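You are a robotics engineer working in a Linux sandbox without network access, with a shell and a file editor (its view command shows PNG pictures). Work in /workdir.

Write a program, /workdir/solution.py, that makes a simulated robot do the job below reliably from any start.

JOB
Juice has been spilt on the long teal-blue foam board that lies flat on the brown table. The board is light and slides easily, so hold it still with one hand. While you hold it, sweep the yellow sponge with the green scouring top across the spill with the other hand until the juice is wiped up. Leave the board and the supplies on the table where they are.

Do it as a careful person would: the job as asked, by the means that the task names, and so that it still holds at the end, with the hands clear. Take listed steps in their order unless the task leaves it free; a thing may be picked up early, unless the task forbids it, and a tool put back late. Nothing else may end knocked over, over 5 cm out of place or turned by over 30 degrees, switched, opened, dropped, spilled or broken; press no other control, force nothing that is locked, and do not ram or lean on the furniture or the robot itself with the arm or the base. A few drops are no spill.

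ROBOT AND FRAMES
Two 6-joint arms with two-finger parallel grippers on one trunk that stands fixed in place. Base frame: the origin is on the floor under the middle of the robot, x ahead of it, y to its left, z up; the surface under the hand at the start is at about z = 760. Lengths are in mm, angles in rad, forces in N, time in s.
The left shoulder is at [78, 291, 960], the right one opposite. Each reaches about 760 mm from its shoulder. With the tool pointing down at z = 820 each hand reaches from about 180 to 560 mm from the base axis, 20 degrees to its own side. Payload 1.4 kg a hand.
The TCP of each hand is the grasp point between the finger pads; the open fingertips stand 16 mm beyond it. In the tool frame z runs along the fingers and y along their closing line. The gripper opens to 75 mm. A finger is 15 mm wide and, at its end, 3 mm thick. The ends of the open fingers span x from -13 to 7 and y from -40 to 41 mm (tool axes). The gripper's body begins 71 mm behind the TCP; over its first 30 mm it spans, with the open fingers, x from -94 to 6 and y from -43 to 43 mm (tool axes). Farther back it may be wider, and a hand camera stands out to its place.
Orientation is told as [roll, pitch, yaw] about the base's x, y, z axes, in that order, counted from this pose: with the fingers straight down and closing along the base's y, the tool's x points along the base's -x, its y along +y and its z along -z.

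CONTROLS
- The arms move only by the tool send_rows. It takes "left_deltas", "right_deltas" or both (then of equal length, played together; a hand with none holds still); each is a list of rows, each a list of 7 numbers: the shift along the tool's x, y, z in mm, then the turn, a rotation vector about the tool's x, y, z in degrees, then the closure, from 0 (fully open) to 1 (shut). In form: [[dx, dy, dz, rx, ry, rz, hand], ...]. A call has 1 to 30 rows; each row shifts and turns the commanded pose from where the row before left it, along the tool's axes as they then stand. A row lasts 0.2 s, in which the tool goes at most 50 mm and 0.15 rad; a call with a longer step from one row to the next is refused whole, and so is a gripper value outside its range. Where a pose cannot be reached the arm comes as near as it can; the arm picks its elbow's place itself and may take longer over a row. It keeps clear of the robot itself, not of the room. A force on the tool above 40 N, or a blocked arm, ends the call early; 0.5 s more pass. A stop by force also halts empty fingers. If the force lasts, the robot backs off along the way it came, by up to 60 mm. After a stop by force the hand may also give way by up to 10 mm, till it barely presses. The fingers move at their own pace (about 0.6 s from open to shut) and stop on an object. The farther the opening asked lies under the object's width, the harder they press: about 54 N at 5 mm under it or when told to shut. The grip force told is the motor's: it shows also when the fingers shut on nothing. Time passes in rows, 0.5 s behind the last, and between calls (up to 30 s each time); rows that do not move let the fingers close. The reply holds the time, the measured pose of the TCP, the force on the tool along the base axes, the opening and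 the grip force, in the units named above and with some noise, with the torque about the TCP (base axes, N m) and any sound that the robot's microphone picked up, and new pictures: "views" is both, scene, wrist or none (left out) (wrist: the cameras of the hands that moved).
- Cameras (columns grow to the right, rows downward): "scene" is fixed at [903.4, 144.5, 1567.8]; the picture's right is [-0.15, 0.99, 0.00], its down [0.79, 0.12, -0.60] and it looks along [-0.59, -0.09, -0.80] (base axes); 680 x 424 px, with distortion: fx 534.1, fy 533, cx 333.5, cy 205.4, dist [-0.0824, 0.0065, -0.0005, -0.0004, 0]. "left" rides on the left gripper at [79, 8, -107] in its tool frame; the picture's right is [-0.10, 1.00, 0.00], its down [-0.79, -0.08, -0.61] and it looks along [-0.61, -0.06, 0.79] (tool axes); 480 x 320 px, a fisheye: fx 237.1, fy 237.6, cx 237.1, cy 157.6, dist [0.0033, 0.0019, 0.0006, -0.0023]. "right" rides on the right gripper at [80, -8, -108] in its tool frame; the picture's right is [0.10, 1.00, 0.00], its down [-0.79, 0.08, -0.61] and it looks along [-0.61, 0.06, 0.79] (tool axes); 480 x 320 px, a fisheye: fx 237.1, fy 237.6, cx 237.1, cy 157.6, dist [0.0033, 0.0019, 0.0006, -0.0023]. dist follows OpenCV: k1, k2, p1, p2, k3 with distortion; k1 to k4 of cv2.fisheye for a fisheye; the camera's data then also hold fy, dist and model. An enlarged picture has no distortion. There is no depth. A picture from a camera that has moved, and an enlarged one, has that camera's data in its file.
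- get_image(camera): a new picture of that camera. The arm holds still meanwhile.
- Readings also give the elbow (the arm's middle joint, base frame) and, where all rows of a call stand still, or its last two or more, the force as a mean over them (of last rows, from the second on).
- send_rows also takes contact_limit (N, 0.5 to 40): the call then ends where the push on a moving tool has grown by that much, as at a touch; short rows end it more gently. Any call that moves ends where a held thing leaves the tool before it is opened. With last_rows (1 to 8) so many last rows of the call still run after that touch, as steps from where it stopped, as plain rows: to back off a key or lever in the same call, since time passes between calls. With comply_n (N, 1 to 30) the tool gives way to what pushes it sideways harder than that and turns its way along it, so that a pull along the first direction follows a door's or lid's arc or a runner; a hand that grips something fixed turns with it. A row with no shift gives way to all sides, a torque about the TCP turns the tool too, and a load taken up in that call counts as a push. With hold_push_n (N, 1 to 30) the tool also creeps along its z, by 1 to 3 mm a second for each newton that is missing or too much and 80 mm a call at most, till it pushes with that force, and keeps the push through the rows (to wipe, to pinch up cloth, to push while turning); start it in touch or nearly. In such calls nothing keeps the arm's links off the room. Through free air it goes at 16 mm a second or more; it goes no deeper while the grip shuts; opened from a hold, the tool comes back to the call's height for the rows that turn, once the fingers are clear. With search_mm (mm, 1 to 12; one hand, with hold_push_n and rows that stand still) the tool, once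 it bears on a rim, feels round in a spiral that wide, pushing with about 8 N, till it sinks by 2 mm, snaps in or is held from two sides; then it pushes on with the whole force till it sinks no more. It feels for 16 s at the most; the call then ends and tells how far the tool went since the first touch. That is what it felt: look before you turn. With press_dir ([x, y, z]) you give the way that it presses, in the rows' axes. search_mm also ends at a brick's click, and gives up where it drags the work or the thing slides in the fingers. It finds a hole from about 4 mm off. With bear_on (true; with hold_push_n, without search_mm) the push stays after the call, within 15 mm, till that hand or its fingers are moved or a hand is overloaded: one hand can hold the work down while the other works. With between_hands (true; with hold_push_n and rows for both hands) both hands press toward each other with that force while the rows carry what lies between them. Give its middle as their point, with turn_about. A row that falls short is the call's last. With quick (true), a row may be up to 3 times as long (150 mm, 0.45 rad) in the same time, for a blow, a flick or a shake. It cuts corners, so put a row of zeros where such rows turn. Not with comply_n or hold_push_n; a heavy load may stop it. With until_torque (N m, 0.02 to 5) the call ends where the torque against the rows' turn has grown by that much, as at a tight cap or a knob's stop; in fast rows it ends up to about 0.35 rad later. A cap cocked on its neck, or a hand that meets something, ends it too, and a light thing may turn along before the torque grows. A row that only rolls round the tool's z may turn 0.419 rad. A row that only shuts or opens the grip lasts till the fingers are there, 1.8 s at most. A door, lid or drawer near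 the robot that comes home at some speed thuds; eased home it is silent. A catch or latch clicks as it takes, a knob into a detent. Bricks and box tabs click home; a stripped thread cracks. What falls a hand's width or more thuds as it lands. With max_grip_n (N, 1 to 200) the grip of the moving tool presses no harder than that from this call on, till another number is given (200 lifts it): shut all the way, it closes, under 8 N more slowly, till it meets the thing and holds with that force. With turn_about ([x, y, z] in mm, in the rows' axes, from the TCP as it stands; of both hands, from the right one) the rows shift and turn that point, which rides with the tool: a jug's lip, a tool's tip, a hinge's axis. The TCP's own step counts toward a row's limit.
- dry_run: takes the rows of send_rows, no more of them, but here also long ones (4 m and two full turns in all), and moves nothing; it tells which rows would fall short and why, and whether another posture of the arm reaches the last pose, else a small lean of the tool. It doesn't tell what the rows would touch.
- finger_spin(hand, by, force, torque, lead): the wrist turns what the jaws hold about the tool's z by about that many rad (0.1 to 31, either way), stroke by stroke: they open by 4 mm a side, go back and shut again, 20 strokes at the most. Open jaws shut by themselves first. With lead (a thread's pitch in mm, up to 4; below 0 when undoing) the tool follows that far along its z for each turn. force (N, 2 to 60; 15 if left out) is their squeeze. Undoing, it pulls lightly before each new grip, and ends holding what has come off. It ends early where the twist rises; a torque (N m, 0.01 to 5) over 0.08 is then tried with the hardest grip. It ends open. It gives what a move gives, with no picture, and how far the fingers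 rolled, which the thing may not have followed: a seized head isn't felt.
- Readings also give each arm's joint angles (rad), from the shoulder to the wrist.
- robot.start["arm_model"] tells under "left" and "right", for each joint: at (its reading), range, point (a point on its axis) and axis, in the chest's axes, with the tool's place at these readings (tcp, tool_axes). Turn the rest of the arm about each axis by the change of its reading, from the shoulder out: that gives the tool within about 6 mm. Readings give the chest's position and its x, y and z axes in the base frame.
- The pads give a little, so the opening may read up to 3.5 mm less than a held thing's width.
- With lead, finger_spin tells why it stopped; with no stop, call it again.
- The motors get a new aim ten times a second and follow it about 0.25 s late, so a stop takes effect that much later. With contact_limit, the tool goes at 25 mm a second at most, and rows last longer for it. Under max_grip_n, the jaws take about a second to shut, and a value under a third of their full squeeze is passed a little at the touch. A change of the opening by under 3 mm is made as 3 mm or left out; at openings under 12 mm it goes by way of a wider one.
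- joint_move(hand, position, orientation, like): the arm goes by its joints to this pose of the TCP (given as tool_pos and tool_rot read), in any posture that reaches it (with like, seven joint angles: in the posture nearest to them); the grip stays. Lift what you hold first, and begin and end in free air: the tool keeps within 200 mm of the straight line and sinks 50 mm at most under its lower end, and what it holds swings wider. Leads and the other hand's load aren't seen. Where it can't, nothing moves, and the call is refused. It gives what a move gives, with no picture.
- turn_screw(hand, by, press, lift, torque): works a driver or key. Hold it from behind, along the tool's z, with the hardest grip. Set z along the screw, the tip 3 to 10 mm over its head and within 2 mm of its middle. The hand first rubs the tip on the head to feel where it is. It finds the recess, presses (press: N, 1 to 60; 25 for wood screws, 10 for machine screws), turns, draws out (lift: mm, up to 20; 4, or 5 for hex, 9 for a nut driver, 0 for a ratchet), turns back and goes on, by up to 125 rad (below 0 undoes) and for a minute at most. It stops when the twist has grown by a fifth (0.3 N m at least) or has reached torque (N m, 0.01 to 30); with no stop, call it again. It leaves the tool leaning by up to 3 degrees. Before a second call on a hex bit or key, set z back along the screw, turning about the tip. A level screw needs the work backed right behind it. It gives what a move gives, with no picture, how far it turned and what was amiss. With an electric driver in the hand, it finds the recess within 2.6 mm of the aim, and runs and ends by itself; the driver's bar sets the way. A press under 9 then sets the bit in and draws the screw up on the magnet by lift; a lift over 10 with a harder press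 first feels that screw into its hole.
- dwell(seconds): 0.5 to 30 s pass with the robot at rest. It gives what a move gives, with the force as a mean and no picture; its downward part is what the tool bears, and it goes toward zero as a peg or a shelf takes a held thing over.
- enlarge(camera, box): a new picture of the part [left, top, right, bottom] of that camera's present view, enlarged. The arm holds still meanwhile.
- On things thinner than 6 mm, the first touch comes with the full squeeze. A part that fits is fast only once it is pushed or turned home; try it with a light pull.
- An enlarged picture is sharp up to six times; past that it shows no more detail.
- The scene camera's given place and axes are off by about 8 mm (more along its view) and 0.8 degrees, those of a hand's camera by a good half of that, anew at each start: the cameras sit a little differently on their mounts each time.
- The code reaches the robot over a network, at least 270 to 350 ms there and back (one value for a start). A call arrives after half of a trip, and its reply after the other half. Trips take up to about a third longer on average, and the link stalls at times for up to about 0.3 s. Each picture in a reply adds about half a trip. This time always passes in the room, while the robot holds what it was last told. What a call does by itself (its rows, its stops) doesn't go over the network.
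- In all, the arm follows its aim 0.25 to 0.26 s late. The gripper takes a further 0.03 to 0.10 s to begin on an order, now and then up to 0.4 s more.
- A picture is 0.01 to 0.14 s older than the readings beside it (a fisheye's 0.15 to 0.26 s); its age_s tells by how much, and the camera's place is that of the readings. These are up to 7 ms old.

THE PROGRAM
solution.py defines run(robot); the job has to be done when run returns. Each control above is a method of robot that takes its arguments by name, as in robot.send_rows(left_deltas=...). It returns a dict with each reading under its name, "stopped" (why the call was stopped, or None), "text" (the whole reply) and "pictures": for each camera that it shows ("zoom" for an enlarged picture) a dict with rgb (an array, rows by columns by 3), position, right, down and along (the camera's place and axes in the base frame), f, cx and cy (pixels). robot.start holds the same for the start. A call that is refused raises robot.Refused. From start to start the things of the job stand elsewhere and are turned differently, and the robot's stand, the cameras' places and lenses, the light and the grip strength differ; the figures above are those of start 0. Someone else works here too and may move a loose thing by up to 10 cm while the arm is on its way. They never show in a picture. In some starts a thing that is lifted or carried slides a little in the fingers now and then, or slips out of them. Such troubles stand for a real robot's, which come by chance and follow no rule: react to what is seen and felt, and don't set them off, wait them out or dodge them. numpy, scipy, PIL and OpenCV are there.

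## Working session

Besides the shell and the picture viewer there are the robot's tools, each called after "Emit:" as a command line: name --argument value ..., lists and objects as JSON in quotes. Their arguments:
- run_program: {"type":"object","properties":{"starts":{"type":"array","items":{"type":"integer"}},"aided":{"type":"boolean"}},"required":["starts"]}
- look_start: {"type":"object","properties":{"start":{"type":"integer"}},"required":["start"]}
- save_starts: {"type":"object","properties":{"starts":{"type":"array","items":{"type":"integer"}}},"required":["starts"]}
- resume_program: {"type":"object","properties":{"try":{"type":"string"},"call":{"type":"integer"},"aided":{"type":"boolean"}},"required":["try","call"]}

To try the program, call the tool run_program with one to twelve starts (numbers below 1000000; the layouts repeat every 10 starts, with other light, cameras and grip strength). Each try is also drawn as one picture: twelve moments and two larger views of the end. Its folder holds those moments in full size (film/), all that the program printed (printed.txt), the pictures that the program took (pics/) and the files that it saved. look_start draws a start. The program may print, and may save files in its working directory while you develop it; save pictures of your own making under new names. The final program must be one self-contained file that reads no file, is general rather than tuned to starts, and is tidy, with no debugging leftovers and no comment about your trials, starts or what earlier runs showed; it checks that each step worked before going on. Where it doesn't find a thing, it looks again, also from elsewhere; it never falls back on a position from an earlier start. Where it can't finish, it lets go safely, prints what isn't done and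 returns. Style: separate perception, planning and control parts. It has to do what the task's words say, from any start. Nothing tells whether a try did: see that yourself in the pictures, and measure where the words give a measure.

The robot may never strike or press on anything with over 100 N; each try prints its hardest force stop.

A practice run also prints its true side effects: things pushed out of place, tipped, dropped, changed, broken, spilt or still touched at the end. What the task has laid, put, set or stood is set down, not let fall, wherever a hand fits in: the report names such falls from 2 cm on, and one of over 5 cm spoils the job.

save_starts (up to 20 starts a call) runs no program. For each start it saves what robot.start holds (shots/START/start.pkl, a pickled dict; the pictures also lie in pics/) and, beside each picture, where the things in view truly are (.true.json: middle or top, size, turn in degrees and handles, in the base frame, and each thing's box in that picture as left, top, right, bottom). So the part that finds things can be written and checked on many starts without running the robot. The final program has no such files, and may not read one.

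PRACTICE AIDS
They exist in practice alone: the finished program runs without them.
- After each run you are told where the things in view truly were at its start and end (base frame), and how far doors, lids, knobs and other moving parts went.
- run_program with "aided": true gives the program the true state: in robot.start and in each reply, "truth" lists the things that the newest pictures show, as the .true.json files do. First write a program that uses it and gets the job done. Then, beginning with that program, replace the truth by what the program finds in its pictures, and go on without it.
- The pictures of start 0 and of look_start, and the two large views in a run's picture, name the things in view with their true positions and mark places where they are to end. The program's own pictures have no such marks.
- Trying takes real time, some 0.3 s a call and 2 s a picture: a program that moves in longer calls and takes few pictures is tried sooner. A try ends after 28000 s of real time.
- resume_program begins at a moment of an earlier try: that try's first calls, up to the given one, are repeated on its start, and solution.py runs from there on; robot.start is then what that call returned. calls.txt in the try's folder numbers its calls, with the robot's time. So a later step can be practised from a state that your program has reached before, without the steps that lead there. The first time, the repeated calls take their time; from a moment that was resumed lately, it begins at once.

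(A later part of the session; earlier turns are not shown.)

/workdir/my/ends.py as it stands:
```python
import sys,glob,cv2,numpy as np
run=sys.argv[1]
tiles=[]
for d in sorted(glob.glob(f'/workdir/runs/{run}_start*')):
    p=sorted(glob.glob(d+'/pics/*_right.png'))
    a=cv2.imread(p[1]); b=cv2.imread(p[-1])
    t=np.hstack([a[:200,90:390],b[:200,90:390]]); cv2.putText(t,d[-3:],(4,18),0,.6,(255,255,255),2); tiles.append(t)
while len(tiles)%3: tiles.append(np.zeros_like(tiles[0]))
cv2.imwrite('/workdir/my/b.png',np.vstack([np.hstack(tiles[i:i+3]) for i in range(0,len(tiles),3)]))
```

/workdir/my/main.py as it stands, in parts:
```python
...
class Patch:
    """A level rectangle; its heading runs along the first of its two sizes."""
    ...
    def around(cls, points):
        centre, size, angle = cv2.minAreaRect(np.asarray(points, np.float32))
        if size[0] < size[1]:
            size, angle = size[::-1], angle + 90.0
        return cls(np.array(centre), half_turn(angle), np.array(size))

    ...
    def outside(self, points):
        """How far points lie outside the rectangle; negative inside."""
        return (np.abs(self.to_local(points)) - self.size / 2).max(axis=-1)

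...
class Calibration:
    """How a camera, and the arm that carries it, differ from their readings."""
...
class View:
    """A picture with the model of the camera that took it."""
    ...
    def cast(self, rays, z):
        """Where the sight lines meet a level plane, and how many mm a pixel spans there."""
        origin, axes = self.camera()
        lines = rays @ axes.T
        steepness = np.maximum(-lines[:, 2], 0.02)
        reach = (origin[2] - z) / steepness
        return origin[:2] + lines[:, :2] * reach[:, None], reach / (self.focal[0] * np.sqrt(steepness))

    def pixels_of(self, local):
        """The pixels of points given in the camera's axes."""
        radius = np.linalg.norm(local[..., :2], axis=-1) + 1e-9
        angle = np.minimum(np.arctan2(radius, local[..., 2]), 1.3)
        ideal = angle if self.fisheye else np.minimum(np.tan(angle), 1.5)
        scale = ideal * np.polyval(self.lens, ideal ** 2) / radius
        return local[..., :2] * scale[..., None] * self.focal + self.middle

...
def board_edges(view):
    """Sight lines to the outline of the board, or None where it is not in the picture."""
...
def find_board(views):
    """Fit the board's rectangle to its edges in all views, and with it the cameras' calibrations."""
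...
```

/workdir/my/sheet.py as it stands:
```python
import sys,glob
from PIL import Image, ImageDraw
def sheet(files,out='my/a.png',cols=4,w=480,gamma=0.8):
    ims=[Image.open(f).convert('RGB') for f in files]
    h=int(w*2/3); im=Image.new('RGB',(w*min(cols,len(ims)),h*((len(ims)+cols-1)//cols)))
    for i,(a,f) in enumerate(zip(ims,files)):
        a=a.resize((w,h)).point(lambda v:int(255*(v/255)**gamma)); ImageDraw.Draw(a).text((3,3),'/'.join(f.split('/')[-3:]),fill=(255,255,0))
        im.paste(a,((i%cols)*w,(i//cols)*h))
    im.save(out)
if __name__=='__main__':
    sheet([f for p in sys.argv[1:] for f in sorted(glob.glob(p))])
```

Emit:
run_program --starts '[412,413,414,415,416,417,418,419,420,421,424,426]'

```text
start 412: the program ran to its end; ended at 77 s after 20 calls; force stops 0; side effects: none; picture: runs/022_start412/film.png
truly, at the start (base frame, mm): teal foam board middle [370.0, 200.0, 762.0], turned 90.0 degrees; sponge middle [554.0, -139.0, 776.0]; dish soap bottle middle [615.0, 135.0, 889.0], turned 68.0 degrees; paper plate pack middle [350.0, -445.0, 895.0], turned 90.0 degrees; tall brown box middle [540.0, -370.0, 887.0], turned 80.0 degrees; masking tape roll middle [530.0, -375.0, 1039.0], turned 90.0 degrees; dish soap bottle middle [650.0, 255.0, 889.0], turned 70.0 degrees; dish soap bottle middle [625.0, 355.0, 889.0], turned 62.0 degrees; pencil box middle [732.0, -142.0, 830.0], turned 87.0 degrees
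truly, at the end (base frame, mm): teal foam board middle [371.0, 202.0, 762.0], turned 90.0 degrees; sponge middle [554.0, -137.0, 776.0]; dish soap bottle middle [615.0, 135.0, 889.0], turned 68.0 degrees; dish soap bottle middle [625.0, 355.0, 889.0], turned 62.0 degrees; chalk box middle [618.0, 559.0, 950.0], turned 70.0 degrees; dish soap bottle middle [650.0, 255.0, 889.0], turned 70.0 degrees; dish soap bottle middle [695.0, 425.0, 889.0], turned 65.0 degrees; tissue case middle [635.0, 605.0, 842.0], turned 70.0 degrees; chalk box middle [625.0, 585.0, 999.0], turned 74.0 degrees; staple box middle [625.0, 590.0, 1045.0], turned 74.0 degrees; crayon multipack middle [760.0, 95.0, 817.0], turned 84.0 degrees; chalk box middle [652.0, 651.0, 950.0], turned 70.0 degrees; pencil box middle [732.0, -142.0, 830.0], turned 87.0 degrees
truly, parts that move: lavender stick box right flap turns from -88 (shut) to 60 (open) degrees: 12 at the start, 12 to 12 on the way, 12 at the end
The juice is wiped up and the sponge is back in its place.

start 413: the program ran to its end; ended at 94 s after 26 calls; force stops 0; side effects: none; picture: runs/022_start413/film.png
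truly, at the start (base frame, mm): teal foam board middle [370.0, 150.0, 762.0], turned 90.0 degrees; sponge middle [523.0, -231.0, 776.0]; tall brown box middle [540.0, -420.0, 887.0], turned 80.0 degrees; masking tape roll middle [530.0, -425.0, 1039.0], turned 90.0 degrees; paper plate pack middle [350.0, -495.0, 895.0], turned 90.0 degrees; dish soap bottle middle [615.0, 85.0, 889.0], turned 68.0 degrees; dish soap bottle middle [650.0, 205.0, 889.0], turned 70.0 degrees; dish soap bottle middle [625.0, 305.0, 889.0], turned 62.0 degrees; pencil box middle [732.0, -192.0, 830.0], turned 87.0 degrees
truly, at the end (base frame, mm): teal foam board middle [371.0, 151.0, 762.0], turned 90.0 degrees; sponge middle [529.0, -227.0, 776.0]; dish soap bottle middle [615.0, 85.0, 889.0], turned 68.0 degrees; dish soap bottle middle [625.0, 305.0, 889.0], turned 62.0 degrees; dish soap bottle middle [650.0, 205.0, 889.0], turned 70.0 degrees; chalk box middle [618.0, 509.0, 950.0], turned 70.0 degrees; dish soap bottle middle [695.0, 375.0, 889.0], turned 65.0 degrees; chalk box middle [625.0, 535.0, 999.0], turned 74.0 degrees; tissue case middle [635.0, 555.0, 842.0], turned 70.0 degrees; staple box middle [625.0, 540.0, 1045.0], turned 74.0 degrees; crayon multipack middle [760.0, 45.0, 817.0], turned 84.0 degrees; chalk box middle [652.0, 601.0, 950.0], turned 70.0 degrees; pencil box middle [732.0, -192.0, 830.0], turned 87.0 degrees
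truly, parts that move: lavender stick box right flap turns from -88 (shut) to 60 (open) degrees: 12 at the start, 12 to 12 on the way, 12 at the end
Trying again: the board cannot be made out
Trying again: the board cannot be made out
Trying again: the board cannot be made out
The juice is wiped up and the sponge is back in its place.

start 414: the program ran to its end; ended at 72 s after 21 calls; force stops 0; side effects: none; picture: runs/022_start414/film.png
truly, at the start (base frame, mm): teal foam board middle [370.0, 150.0, 762.0], turned 90.0 degrees; sponge middle [624.0, -29.0, 776.0]; dish soap bottle middle [615.0, 85.0, 889.0], turned 68.0 degrees; dish soap bottle middle [625.0, 305.0, 889.0], turned 62.0 degrees; dish soap bottle middle [650.0, 205.0, 889.0], turned 70.0 degrees; dish soap bottle middle [695.0, 375.0, 889.0], turned 65.0 degrees; chalk box middle [618.0, 509.0, 950.0], turned 70.0 degrees; paper plate pack middle [350.0, -495.0, 895.0], turned 90.0 degrees; chalk box middle [625.0, 535.0, 999.0], turned 74.0 degrees; masking tape roll middle [530.0, -425.0, 1039.0], turned 90.0 degrees
truly, at the end (base frame, mm): teal foam board middle [371.0, 150.0, 762.0], turned 90.0 degrees; sponge middle [618.0, -26.0, 776.0]; dish soap bottle middle [615.0, 85.0, 889.0], turned 68.0 degrees; dish soap bottle middle [625.0, 305.0, 889.0], turned 62.0 degrees; dish soap bottle middle [650.0, 205.0, 889.0], turned 70.0 degrees; chalk box middle [618.0, 509.0, 950.0], turned 70.0 degrees; dish soap bottle middle [695.0, 375.0, 889.0], turned 65.0 degrees; chalk box middle [625.0, 535.0, 999.0], turned 74.0 degrees; tissue case middle [635.0, 555.0, 842.0], turned 70.0 degrees; staple box middle [625.0, 540.0, 1045.0], turned 74.0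 degrees; crayon multipack middle [760.0, 45.0, 817.0], turned 84.0 degrees; chalk box middle [652.0, 601.0, 950.0], turned 70.0 degrees; pencil box middle [732.0, -192.0, 830.0], turned 87.0 degrees
The juice is wiped up and the sponge is back in its place.

start 415: the program ran to its end; ended at 74 s after 22 calls; force stops 0; side effects: none; picture: runs/022_start415/film.png
truly, at the start (base frame, mm): teal foam board middle [370.0, 100.0, 762.0], turned 90.0 degrees; sponge middle [572.0, -150.0, 776.0]; dish soap bottle middle [615.0, 35.0, 889.0], turned 68.0 degrees; dish soap bottle middle [650.0, 155.0, 889.0], turned 70.0 degrees; dish soap bottle middle [625.0, 255.0, 889.0], turned 62.0 degrees; masking tape roll middle [530.0, -475.0, 1039.0], turned 90.0 degrees; paper plate pack middle [350.0, -545.0, 895.0], turned 90.0 degrees; tall brown box middle [540.0, -470.0, 887.0], turned 80.0 degrees; dish soap bottle middle [695.0, 325.0, 889.0], turned 65.0 degrees
truly, at the end (base frame, mm): teal foam board middle [372.0, 102.0, 762.0], turned 90.0 degrees; sponge middle [572.0, -147.0, 776.0]; dish soap bottle middle [615.0, 35.0, 889.0], turned 68.0 degrees; dish soap bottle middle [625.0, 255.0, 889.0], turned 62.0 degrees; dish soap bottle middle [650.0, 155.0, 889.0], turned 70.0 degrees; chalk box middle [618.0, 459.0, 950.0], turned 70.0 degrees; dish soap bottle middle [695.0, 325.0, 889.0], turned 65.0 degrees; chalk box middle [625.0, 485.0, 999.0], turned 74.0 degrees; tissue case middle [635.0, 505.0, 842.0], turned 70.0 degrees; staple box middle [625.0, 490.0, 1045.0], turned 74.0 degrees; crayon multipack middle [760.0, -5.0, 817.0], turned 84.0 degrees; chalk box middle [652.0, 551.0, 950.0], turned 70.0 degrees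; pencil box middle [732.0, -242.0, 830.0], turned 87.0 degrees
The juice is wiped up and the sponge is back in its place.

start 416: the program ran to its end; ended at 86 s after 23 calls; force stops 0; side effects: none; picture: runs/022_start416/film.png
truly, at the start (base frame, mm): teal foam board middle [311.0, 216.0, 762.0], turned 89.0 degrees; sponge middle [487.0, -205.0, 776.0]; dish soap bottle middle [565.0, 135.0, 889.0], turned 68.0 degrees; dish soap bottle middle [600.0, 255.0, 889.0], turned 70.0 degrees; dish soap bottle middle [575.0, 355.0, 889.0], turned 62.0 degrees; masking tape roll middle [480.0, -375.0, 1039.0], turned 90.0 degrees; paper plate pack middle [300.0, -445.0, 895.0], turned 90.0 degrees; tall brown box middle [490.0, -370.0, 887.0], turned 80.0 degrees
truly, at the end (base frame, mm): teal foam board middle [311.0, 219.0, 762.0], turned 89.0 degrees; sponge middle [487.0, -204.0, 776.0]; dish soap bottle middle [565.0, 135.0, 889.0], turned 68.0 degrees; dish soap bottle middle [575.0, 355.0, 889.0], turned 62.0 degrees; chalk box middle [568.0, 559.0, 950.0], turned 70.0 degrees; dish soap bottle middle [600.0, 255.0, 889.0], turned 70.0 degrees; dish soap bottle middle [645.0, 425.0, 889.0], turned 65.0 degrees; chalk box middle [575.0, 585.0, 999.0], turned 74.0 degrees; tissue case middle [585.0, 605.0, 842.0], turned 70.0 degrees; staple box middle [575.0, 590.0, 1045.0], turned 74.0 degrees; chalk box middle [602.0, 651.0, 950.0], turned 70.0 degrees; crayon multipack middle [710.0, 95.0, 817.0], turned 84.0 degrees; pencil box middle [682.0, -142.0, 830.0], turned 87.0 degrees
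truly, parts that move: lavender stick box right flap turns from -88 (shut) to 60 (open) degrees: 12 at the start, 12 to 12 on the way, 12 at the end
The juice is wiped up and the sponge is back in its place.

start 417: the program ran to its end; ended at 70 s after 20 calls; force stops 0; side effects: none; picture: runs/022_start417/film.png
truly, at the start (base frame, mm): teal foam board middle [370.0, 150.0, 762.0], turned 90.0 degrees; sponge middle [497.0, -220.0, 776.0]; dish soap bottle middle [615.0, 85.0, 889.0], turned 68.0 degrees; dish soap bottle middle [650.0, 205.0, 889.0], turned 70.0 degrees; paper plate pack middle [350.0, -495.0, 895.0], turned 90.0 degrees; masking tape roll middle [530.0, -425.0, 1039.0], turned 90.0 degrees; dish soap bottle middle [625.0, 305.0, 889.0], turned 62.0 degrees; tall brown box middle [540.0, -420.0, 887.0], turned 80.0 degrees
truly, at the end (base frame, mm): teal foam board middle [371.0, 150.0, 762.0], turned 90.0 degrees; sponge middle [488.0, -219.0, 776.0]; dish soap bottle middle [615.0, 85.0, 889.0], turned 68.0 degrees; dish soap bottle middle [625.0, 305.0, 889.0], turned 62.0 degrees; dish soap bottle middle [650.0, 205.0, 889.0], turned 70.0 degrees; chalk box middle [618.0, 509.0, 950.0], turned 70.0 degrees; dish soap bottle middle [695.0, 375.0, 889.0], turned 65.0 degrees; chalk box middle [625.0, 535.0, 999.0], turned 74.0 degrees; tissue case middle [635.0, 555.0, 842.0], turned 70.0 degrees; staple box middle [625.0, 540.0, 1045.0], turned 74.0 degrees; crayon multipack middle [760.0, 45.0, 817.0], turned 84.0 degrees; chalk box middle [652.0, 601.0, 950.0], turned 70.0 degrees; pencil box middle [732.0, -192.0, 830.0], turned 87.0 degrees
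truly, parts that move: lavender stick box right flap turns from -88 (shut) to 60 (open) degrees: 12 at the start, 12 to 12 on the way, 12 at the end
The juice is wiped up and the sponge is back in its place.

start 418: the program ran to its end; ended at 69 s after 21 calls; force stops 0; side effects: none; picture: runs/022_start418/film.png
truly, at the start (base frame, mm): teal foam board middle [370.0, 150.0, 762.0], turned 90.0 degrees; sponge middle [568.0, -98.0, 776.0]; dish soap bottle middle [615.0, 85.0, 889.0], turned 68.0 degrees; dish soap bottle middle [650.0, 205.0, 889.0], turned 70.0 degrees; dish soap bottle middle [625.0, 305.0, 889.0], turned 62.0 degrees; masking tape roll middle [530.0, -425.0, 1039.0], turned 90.0 degrees; paper plate pack middle [350.0, -495.0, 895.0], turned 90.0 degrees; tall brown box middle [540.0, -420.0, 887.0], turned 80.0 degrees; dish soap bottle middle [695.0, 375.0, 889.0], turned 65.0 degrees; crayon multipack middle [760.0, 45.0, 817.0], turned 84.0 degrees; chalk box middle [618.0, 509.0, 950.0], turned 70.0 degrees
truly, at the end (base frame, mm): teal foam board middle [371.0, 150.0, 762.0], turned 90.0 degrees; sponge middle [558.0, -105.0, 776.0]; dish soap bottle middle [625.0, 305.0, 889.0], turned 62.0 degrees; dish soap bottle middle [615.0, 85.0, 889.0], turned 68.0 degrees; dish soap bottle middle [650.0, 205.0, 889.0], turned 70.0 degrees; chalk box middle [618.0, 509.0, 950.0], turned 70.0 degrees; dish soap bottle middle [695.0, 375.0, 889.0], turned 65.0 degrees; chalk box middle [625.0, 535.0, 999.0], turned 74.0 degrees; tissue case middle [635.0, 555.0, 842.0], turned 70.0 degrees; staple box middle [625.0, 540.0, 1045.0], turned 74.0 degrees; crayon multipack middle [760.0, 45.0, 817.0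], turned 84.0 degrees; chalk box middle [652.0, 601.0, 950.0], turned 70.0 degrees; pencil box middle [732.0, -192.0, 830.0], turned 87.0 degrees
The juice is wiped up and the sponge is back in its place.

start 419: the program ran to its end; ended at 72 s after 20 calls; force stops 0; side effects: none; picture: runs/022_start419/film.png
truly, at the start (base frame, mm): teal foam board middle [420.0, 100.0, 762.0], turned 90.0 degrees; sponge middle [650.0, -76.0, 776.0]; dish soap bottle middle [665.0, 35.0, 889.0], turned 68.0 degrees; tall brown box middle [590.0, -470.0, 887.0], turned 80.0 degrees; paper plate pack middle [400.0, -545.0, 895.0], turned 90.0 degrees; masking tape roll middle [580.0, -475.0, 1039.0], turned 90.0 degrees; dish soap bottle middle [675.0, 255.0, 889.0], turned 62.0 degrees; dish soap bottle middle [700.0, 155.0, 889.0], turned 70.0 degrees; pencil box middle [782.0, -242.0, 830.0], turned 87.0 degrees
truly, at the end (base frame, mm): teal foam board middle [422.0, 100.0, 762.0], turned 90.0 degrees; sponge middle [646.0, -76.0, 776.0]; dish soap bottle middle [675.0, 255.0, 889.0], turned 62.0 degrees; dish soap bottle middle [665.0, 35.0, 889.0], turned 68.0 degrees; dish soap bottle middle [700.0, 155.0, 889.0], turned 70.0 degrees; chalk box middle [668.0, 459.0, 950.0], turned 70.0 degrees; dish soap bottle middle [745.0, 325.0, 889.0], turned 65.0 degrees; tissue case middle [685.0, 505.0, 842.0], turned 70.0 degrees; chalk box middle [675.0, 485.0, 999.0], turned 74.0 degrees; staple box middle [675.0, 490.0, 1045.0], turned 74.0 degrees; chalk box middle [702.0, 551.0, 950.0], turned 70.0 degrees; crayon multipack middle [810.0, -5.0, 817.0], turned 84.0 degrees; pencil box middle [782.0, -242.0, 830.0], turned 87.0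 degrees
The juice is wiped up and the sponge is back in its place.

start 420: the program ran to its end; ended at 70 s after 21 calls; force stops 0; side effects: none; picture: runs/022_start420/film.png
truly, at the start (base frame, mm): teal foam board middle [371.0, 86.0, 762.0], turned 83.0 degrees; sponge middle [607.0, -74.0, 776.0]; dish soap bottle middle [615.0, 35.0, 889.0], turned 68.0 degrees; dish soap bottle middle [650.0, 155.0, 889.0], turned 70.0 degrees; dish soap bottle middle [625.0, 255.0, 889.0], turned 62.0 degrees; tall brown box middle [540.0, -470.0, 887.0], turned 80.0 degrees; masking tape roll middle [530.0, -475.0, 1039.0], turned 90.0 degrees; paper plate pack middle [350.0, -545.0, 895.0], turned 90.0 degrees
truly, at the end (base frame, mm): teal foam board middle [372.0, 87.0, 762.0], turned 83.0 degrees; sponge middle [607.0, -77.0, 776.0]; dish soap bottle middle [625.0, 255.0, 889.0], turned 62.0 degrees; dish soap bottle middle [615.0, 35.0, 889.0], turned 68.0 degrees; dish soap bottle middle [650.0, 155.0, 889.0], turned 70.0 degrees; chalk box middle [618.0, 459.0, 950.0], turned 70.0 degrees; dish soap bottle middle [695.0, 325.0, 889.0], turned 65.0 degrees; chalk box middle [625.0, 485.0, 999.0], turned 74.0 degrees; tissue case middle [635.0, 505.0, 842.0], turned 70.0 degrees; staple box middle [625.0, 490.0, 1045.0], turned 74.0 degrees; chalk box middle [652.0, 551.0, 950.0], turned 70.0 degrees; crayon multipack middle [760.0, -5.0, 817.0], turned 84.0 degrees; pencil box middle [732.0, -242.0, 830.0], turned 87.0 degrees; tall brown box middle [540.0, -470.0, 887.0], turned 80.0 degrees
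The juice is wiped up and the sponge is back in its place.

start 421: the program ran to its end; ended at 76 s after 20 calls; force stops 0; side effects: none; picture: runs/022_start421/film.png
truly, at the start (base frame, mm): teal foam board middle [320.0, 150.0, 762.0], turned 90.0 degrees; sponge middle [509.0, -257.0, 776.0]; dish soap bottle middle [565.0, 85.0, 889.0], turned 68.0 degrees; masking tape roll middle [480.0, -425.0, 1039.0], turned 90.0 degrees; tall brown box middle [490.0, -420.0, 887.0], turned 80.0 degrees; paper plate pack middle [300.0, -495.0, 895.0], turned 90.0 degrees; dish soap bottle middle [600.0, 205.0, 889.0], turned 70.0 degrees; dish soap bottle middle [575.0, 305.0, 889.0], turned 62.0 degrees; pencil box middle [682.0, -192.0, 830.0], turned 87.0 degrees
truly, at the end (base frame, mm): teal foam board middle [321.0, 151.0, 762.0], turned 90.0 degrees; sponge middle [503.0, -257.0, 776.0]; dish soap bottle middle [565.0, 85.0, 889.0], turned 68.0 degrees; dish soap bottle middle [575.0, 305.0, 889.0], turned 62.0 degrees; dish soap bottle middle [600.0, 205.0, 889.0], turned 70.0 degrees; chalk box middle [568.0, 509.0, 950.0], turned 70.0 degrees; dish soap bottle middle [645.0, 375.0, 889.0], turned 65.0 degrees; chalk box middle [575.0, 535.0, 999.0], turned 74.0 degrees; tissue case middle [585.0, 555.0, 842.0], turned 70.0 degrees; staple box middle [575.0, 540.0, 1045.0], turned 74.0 degrees; crayon multipack middle [710.0, 45.0, 817.0], turned 84.0 degrees; chalk box middle [602.0, 601.0, 950.0], turned 70.0 degrees; pencil box middle [682.0, -192.0, 830.0], turned 87.0 degrees
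truly, parts that move: lavender stick box right flap turns from -88 (shut) to 60 (open) degrees: 12 at the start, 12 to 12 on the way, 12 at the end
The juice is wiped up and the sponge is back in its place.

start 424: the program ran to its end; ended at 76 s after 22 calls; force stops 0; side effects: none; picture: runs/022_start424/film.png
truly, at the start (base frame, mm): teal foam board middle [370.0, 150.0, 762.0], turned 90.0 degrees; sponge middle [624.0, -29.0, 776.0]; dish soap bottle middle [625.0, 305.0, 889.0], turned 62.0 degrees; dish soap bottle middle [615.0, 85.0, 889.0], turned 68.0 degrees; dish soap bottle middle [650.0, 205.0, 889.0], turned 70.0 degrees; tall brown box middle [540.0, -420.0, 887.0], turned 80.0 degrees; masking tape roll middle [530.0, -425.0, 1039.0], turned 90.0 degrees; paper plate pack middle [350.0, -495.0, 895.0], turned 90.0 degrees; chalk box middle [618.0, 509.0, 950.0], turned 70.0 degrees; dish soap bottle middle [695.0, 375.0, 889.0], turned 65.0 degrees; chalk box middle [625.0, 535.0, 999.0], turned 74.0 degrees; pencil box middle [732.0, -192.0, 830.0], turned 87.0 degrees; staple box middle [625.0, 540.0, 1045.0], turned 74.0 degrees
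truly, at the end (base frame, mm): teal foam board middle [371.0, 152.0, 762.0], turned 90.0 degrees; sponge middle [625.0, -27.0, 776.0]; dish soap bottle middle [615.0, 85.0, 889.0], turned 68.0 degrees; dish soap bottle middle [625.0, 305.0, 889.0], turned 62.0 degrees; dish soap bottle middle [650.0, 205.0, 889.0], turned 70.0 degrees; chalk box middle [618.0, 509.0, 950.0], turned 70.0 degrees; dish soap bottle middle [695.0, 375.0, 889.0], turned 65.0 degrees; chalk box middle [625.0, 535.0, 999.0], turned 74.0 degrees; tissue case middle [635.0, 555.0, 842.0], turned 70.0 degrees; staple box middle [625.0, 540.0, 1045.0], turned 74.0 degrees; crayon multipack middle [760.0, 45.0, 817.0], turned 84.0 degrees; chalk box middle [652.0, 601.0, 950.0], turned 70.0 degrees; pencil box middle [732.0, -192.0, 830.0], turned 87.0 degrees
The juice is wiped up and the sponge is back in its place.

start 426: the program ran to its end; ended at 84 s after 22 calls; force stops 0; side effects: none; picture: runs/022_start426/film.png
truly, at the start (base frame, mm): teal foam board middle [311.0, 216.0, 762.0], turned 89.0 degrees; sponge middle [487.0, -205.0, 776.0]; dish soap bottle middle [565.0, 135.0, 889.0], turned 68.0 degrees; tall brown box middle [490.0, -370.0, 887.0], turned 80.0 degrees; masking tape roll middle [480.0, -375.0, 1039.0], turned 90.0 degrees; dish soap bottle middle [600.0, 255.0, 889.0], turned 70.0 degrees; dish soap bottle middle [575.0, 355.0, 889.0], turned 62.0 degrees; paper plate pack middle [300.0, -445.0, 895.0], turned 90.0 degrees; pencil box middle [682.0, -142.0, 830.0], turned 87.0 degrees; crayon multipack middle [710.0, 95.0, 817.0], turned 84.0 degrees; dish soap bottle middle [645.0, 425.0, 889.0], turned 65.0 degrees;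 white card divider middle [750.0, -249.0, 842.0], turned 87.0 degrees; lavender stick box right flap middle [582.0, -490.0, 1037.0], turned to 12.0 degrees (shut -88.0, open 60.0); pencil box middle [761.0, -146.0, 830.0], turned 87.0 degrees
truly, at the end (base frame, mm): teal foam board middle [311.0, 217.0, 762.0], turned 89.0 degrees; sponge middle [493.0, -203.0, 776.0]; dish soap bottle middle [565.0, 135.0, 889.0], turned 68.0 degrees; dish soap bottle middle [575.0, 355.0, 889.0], turned 62.0 degrees; chalk box middle [568.0, 559.0, 950.0], turned 70.0 degrees; dish soap bottle middle [600.0, 255.0, 889.0], turned 70.0 degrees; dish soap bottle middle [645.0, 425.0, 889.0], turned 65.0 degrees; chalk box middle [575.0, 585.0, 999.0], turned 74.0 degrees; tissue case middle [585.0, 605.0, 842.0], turned 70.0 degrees; staple box middle [575.0, 590.0, 1045.0], turned 74.0 degrees; chalk box middle [602.0, 651.0, 950.0], turned 70.0 degrees; crayon multipack middle [710.0, 95.0, 817.0], turned 84.0 degrees; pencil box middle [682.0, -142.0, 830.0], turned 87.0 degrees
truly, parts that move: lavender stick box right flap turns from -88 (shut) to 60 (open) degrees: 12 at the start, 12 to 12 on the way, 12 at the end
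The juice is wiped up and the sponge is back in its place.
```

```bash
cd /workdir; python3 my/ends.py 022; ls runs/022_start413/pics | grep png | tr '\n' ' '; cat runs/022_start413/calls.txt | tr '\n' ';'; python3 my/sheet.py 'runs/022_start413/pics/0[02-9]*.png'
```

```text
000_left.png 000_right.png 000_scene.png 001_left.png 001_right.png 001_scene.png 005_right.png 006_right.png 009_right.png 010_right.png 011_right.png 013_right.png 027_right.png 029_right.png 029_scene.png 031_right.png 031_scene.png 033_right.png 033_scene.png 035_right.png 035_scene.png 1 3.6 s send_rows;2 7.5 s send_rows;3 9.9 s send_rows;4 10.3 s get_image;5 14.6 s send_rows;6 19.3 s send_rows;7 20.8 s send_rows;8 22.8 s send_rows;9 24.9 s send_rows;10 26.8 s send_rows;11 31.4 s send_rows;12 37.9 s send_rows;13 44.9 s send_rows;14 51.7 s send_rows;15 57.8 s send_rows;16 64.0 s send_rows;17 65.7 s send_rows;18 69.8 s send_rows;19 76.4 s send_rows;20 79.3 s send_rows;21 81.2 s send_rows;22 84.0 s send_rows;23 86.0 s send_rows;24 88.8 s send_rows;25 90.7 s send_rows;26 94.0 s send_rows;
```

View /workdir/my/b.png

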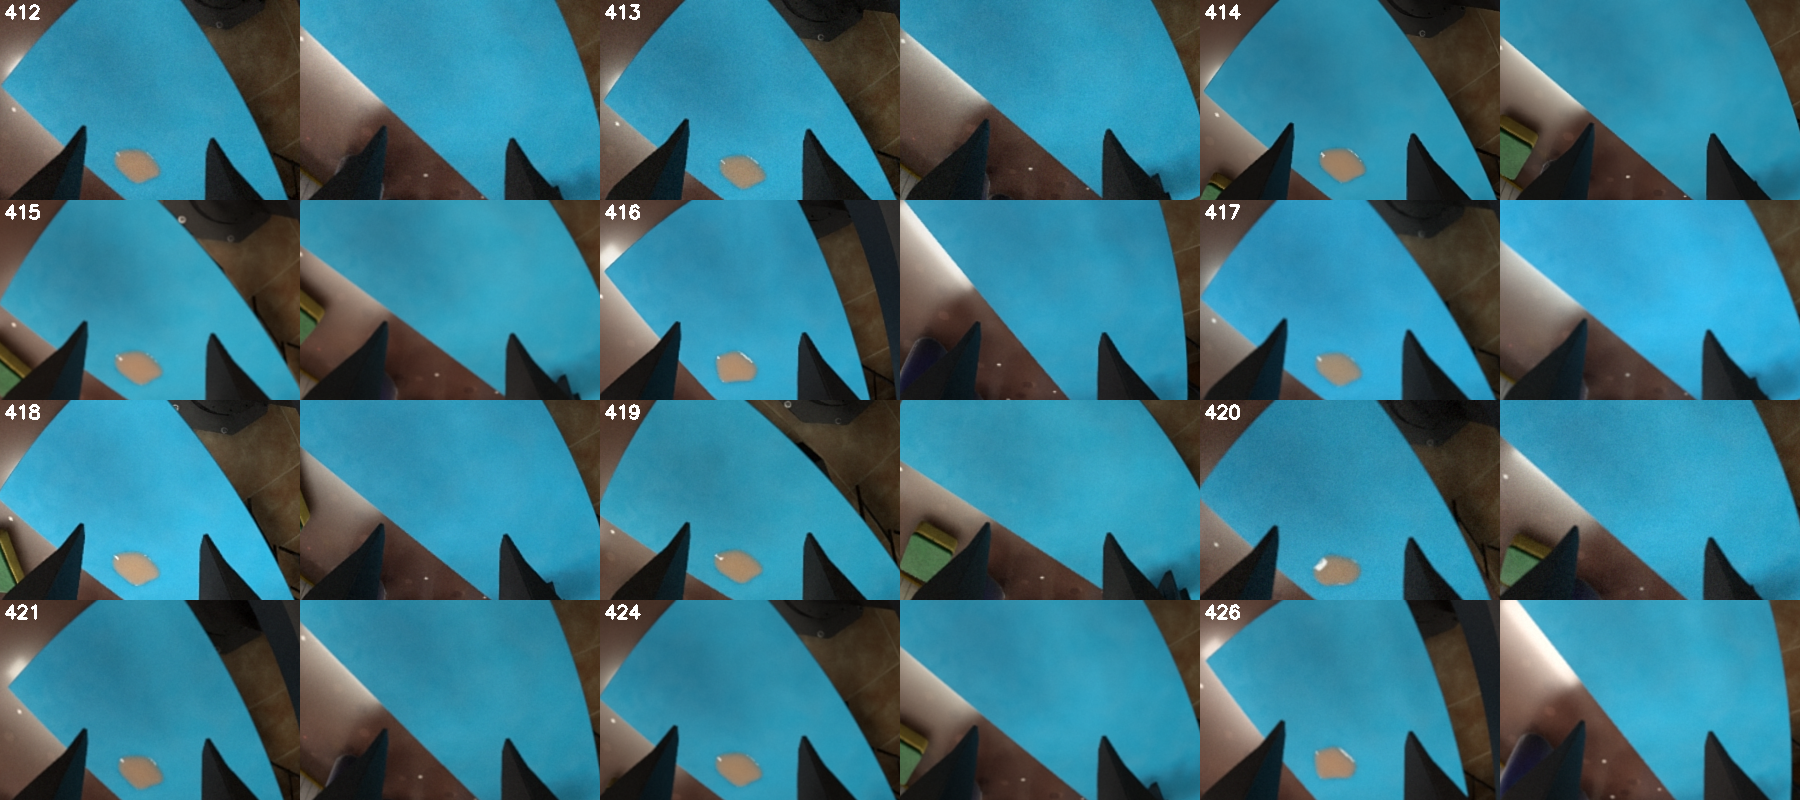

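View /workdir/my/a.png

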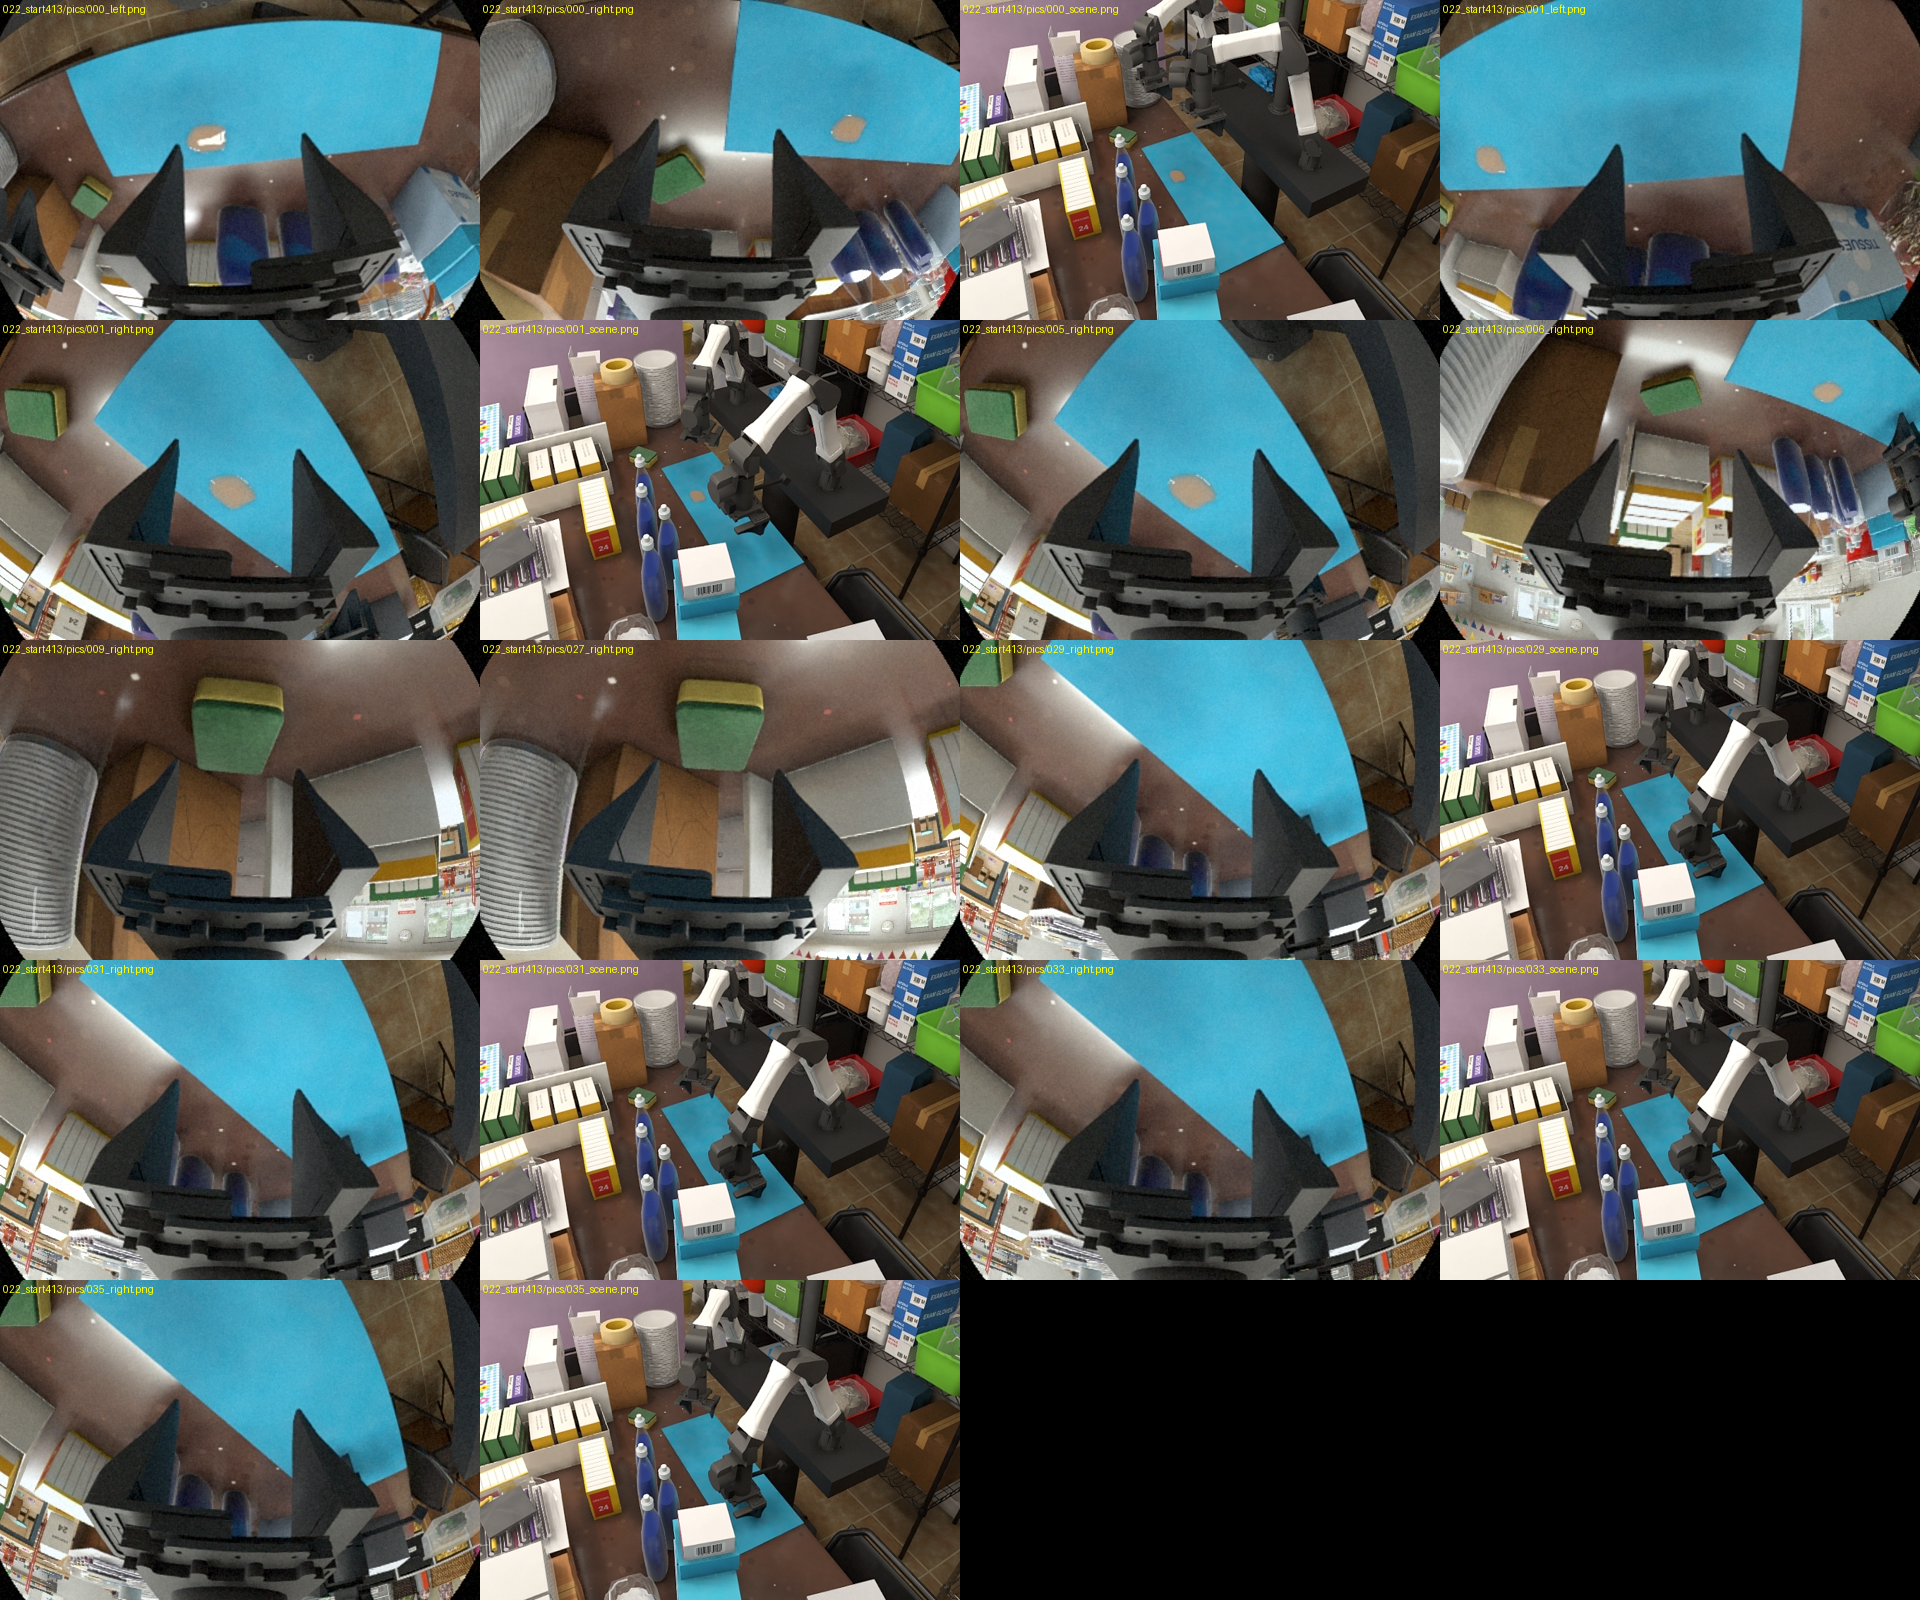

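```bash
cd /workdir/my; export OMP_NUM_THREADS=1; cat > c45.py <<'E'
import sys,json,glob,cv2,numpy as np, main as M
from PIL import Image
np.set_printoptions(precision=2,suppress=True,linewidth=200)
def load(p,g=(1,1,1)):
    j=json.load(open(p[:-4]+'.json')); j['rgb']=np.array(Image.open(p).convert('RGB')); c=M.Calibration()
    if 'scene' not in p: c.spread=c.spread*[1,1,1,3,3,3]
    return M.View(j,c)
tiles=[]
for n in ('029','031','033','035'):
    V=[load(f'../runs/022_start413/pics/{n}_{c}.png') for c in ('scene','right')]
    E=[M.board_edges(v) for v in V]
    print(n,M.Patch.around(np.vstack([v.cast(e,M.BOARD_Z)[0] for v,e in zip(V,E)])))
    b=M.find_board(V); print('   ',b)
    col=[]
    for v,e in zip(V,E):
        P,px=v.cast(e,M.BOARD_Z); T=b or M.Patch(np.array([371.,151]),90,M.BOARD_SIZE); m=T.outside(P)/px; print('      ',len(e),np.mean(abs(m)<2),np.mean(m>4),np.mean(m<-4))
        img=v.colours.clip(0,255).astype(np.uint8)[...,::-1].copy()
        for q,k in zip(v.pixels_of(e),m): cv2.circle(img,tuple(int(a) for a in q),2,(0,255,0) if abs(k)<2 else (0,0,255),-1)
        col.append(img[:,100:580] if img.shape[1]>480 else img)
    tiles.append(np.vstack(col))
cv2.imwrite('a.png',np.hstack(tiles))
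E
python3 c45.py
```

```text
029 Patch(centre=array([382.03, 186.45]), heading=73.10014343261719, size=array([743.95, 390.18]))
    None
       121 0.024793388429752067 0.3884297520661157 0.3884297520661157
       121 0.06611570247933884 0.35537190082644626 0.4132231404958678
031 Patch(centre=array([382.6 , 186.68]), heading=73.20548248291016, size=array([743.05, 390.44]))
    None
       121 0.024793388429752067 0.3884297520661157 0.3884297520661157
       121 0.04132231404958678 0.3884297520661157 0.4380165289256198
033 Patch(centre=array([382.16, 186.82]), heading=73.1037826538086, size=array([743.17, 390.14]))
    None
       121 0.01652892561983471 0.3884297520661157 0.39669421487603307
       120 0.06666666666666667 0.375 0.4166666666666667
035 Patch(centre=array([382.24, 186.85]), heading=73.10710144042969, size=array([743.05, 390.15]))
    Patch(centre=array([375.12, 135.66]), heading=np.float64(90.51429681120143), size=array([599.52, 218.63]))
       121 0.371900826446281 0.2975206611570248 0.30578512396694213
       150 0.7333333333333333 0.0 0.26
```

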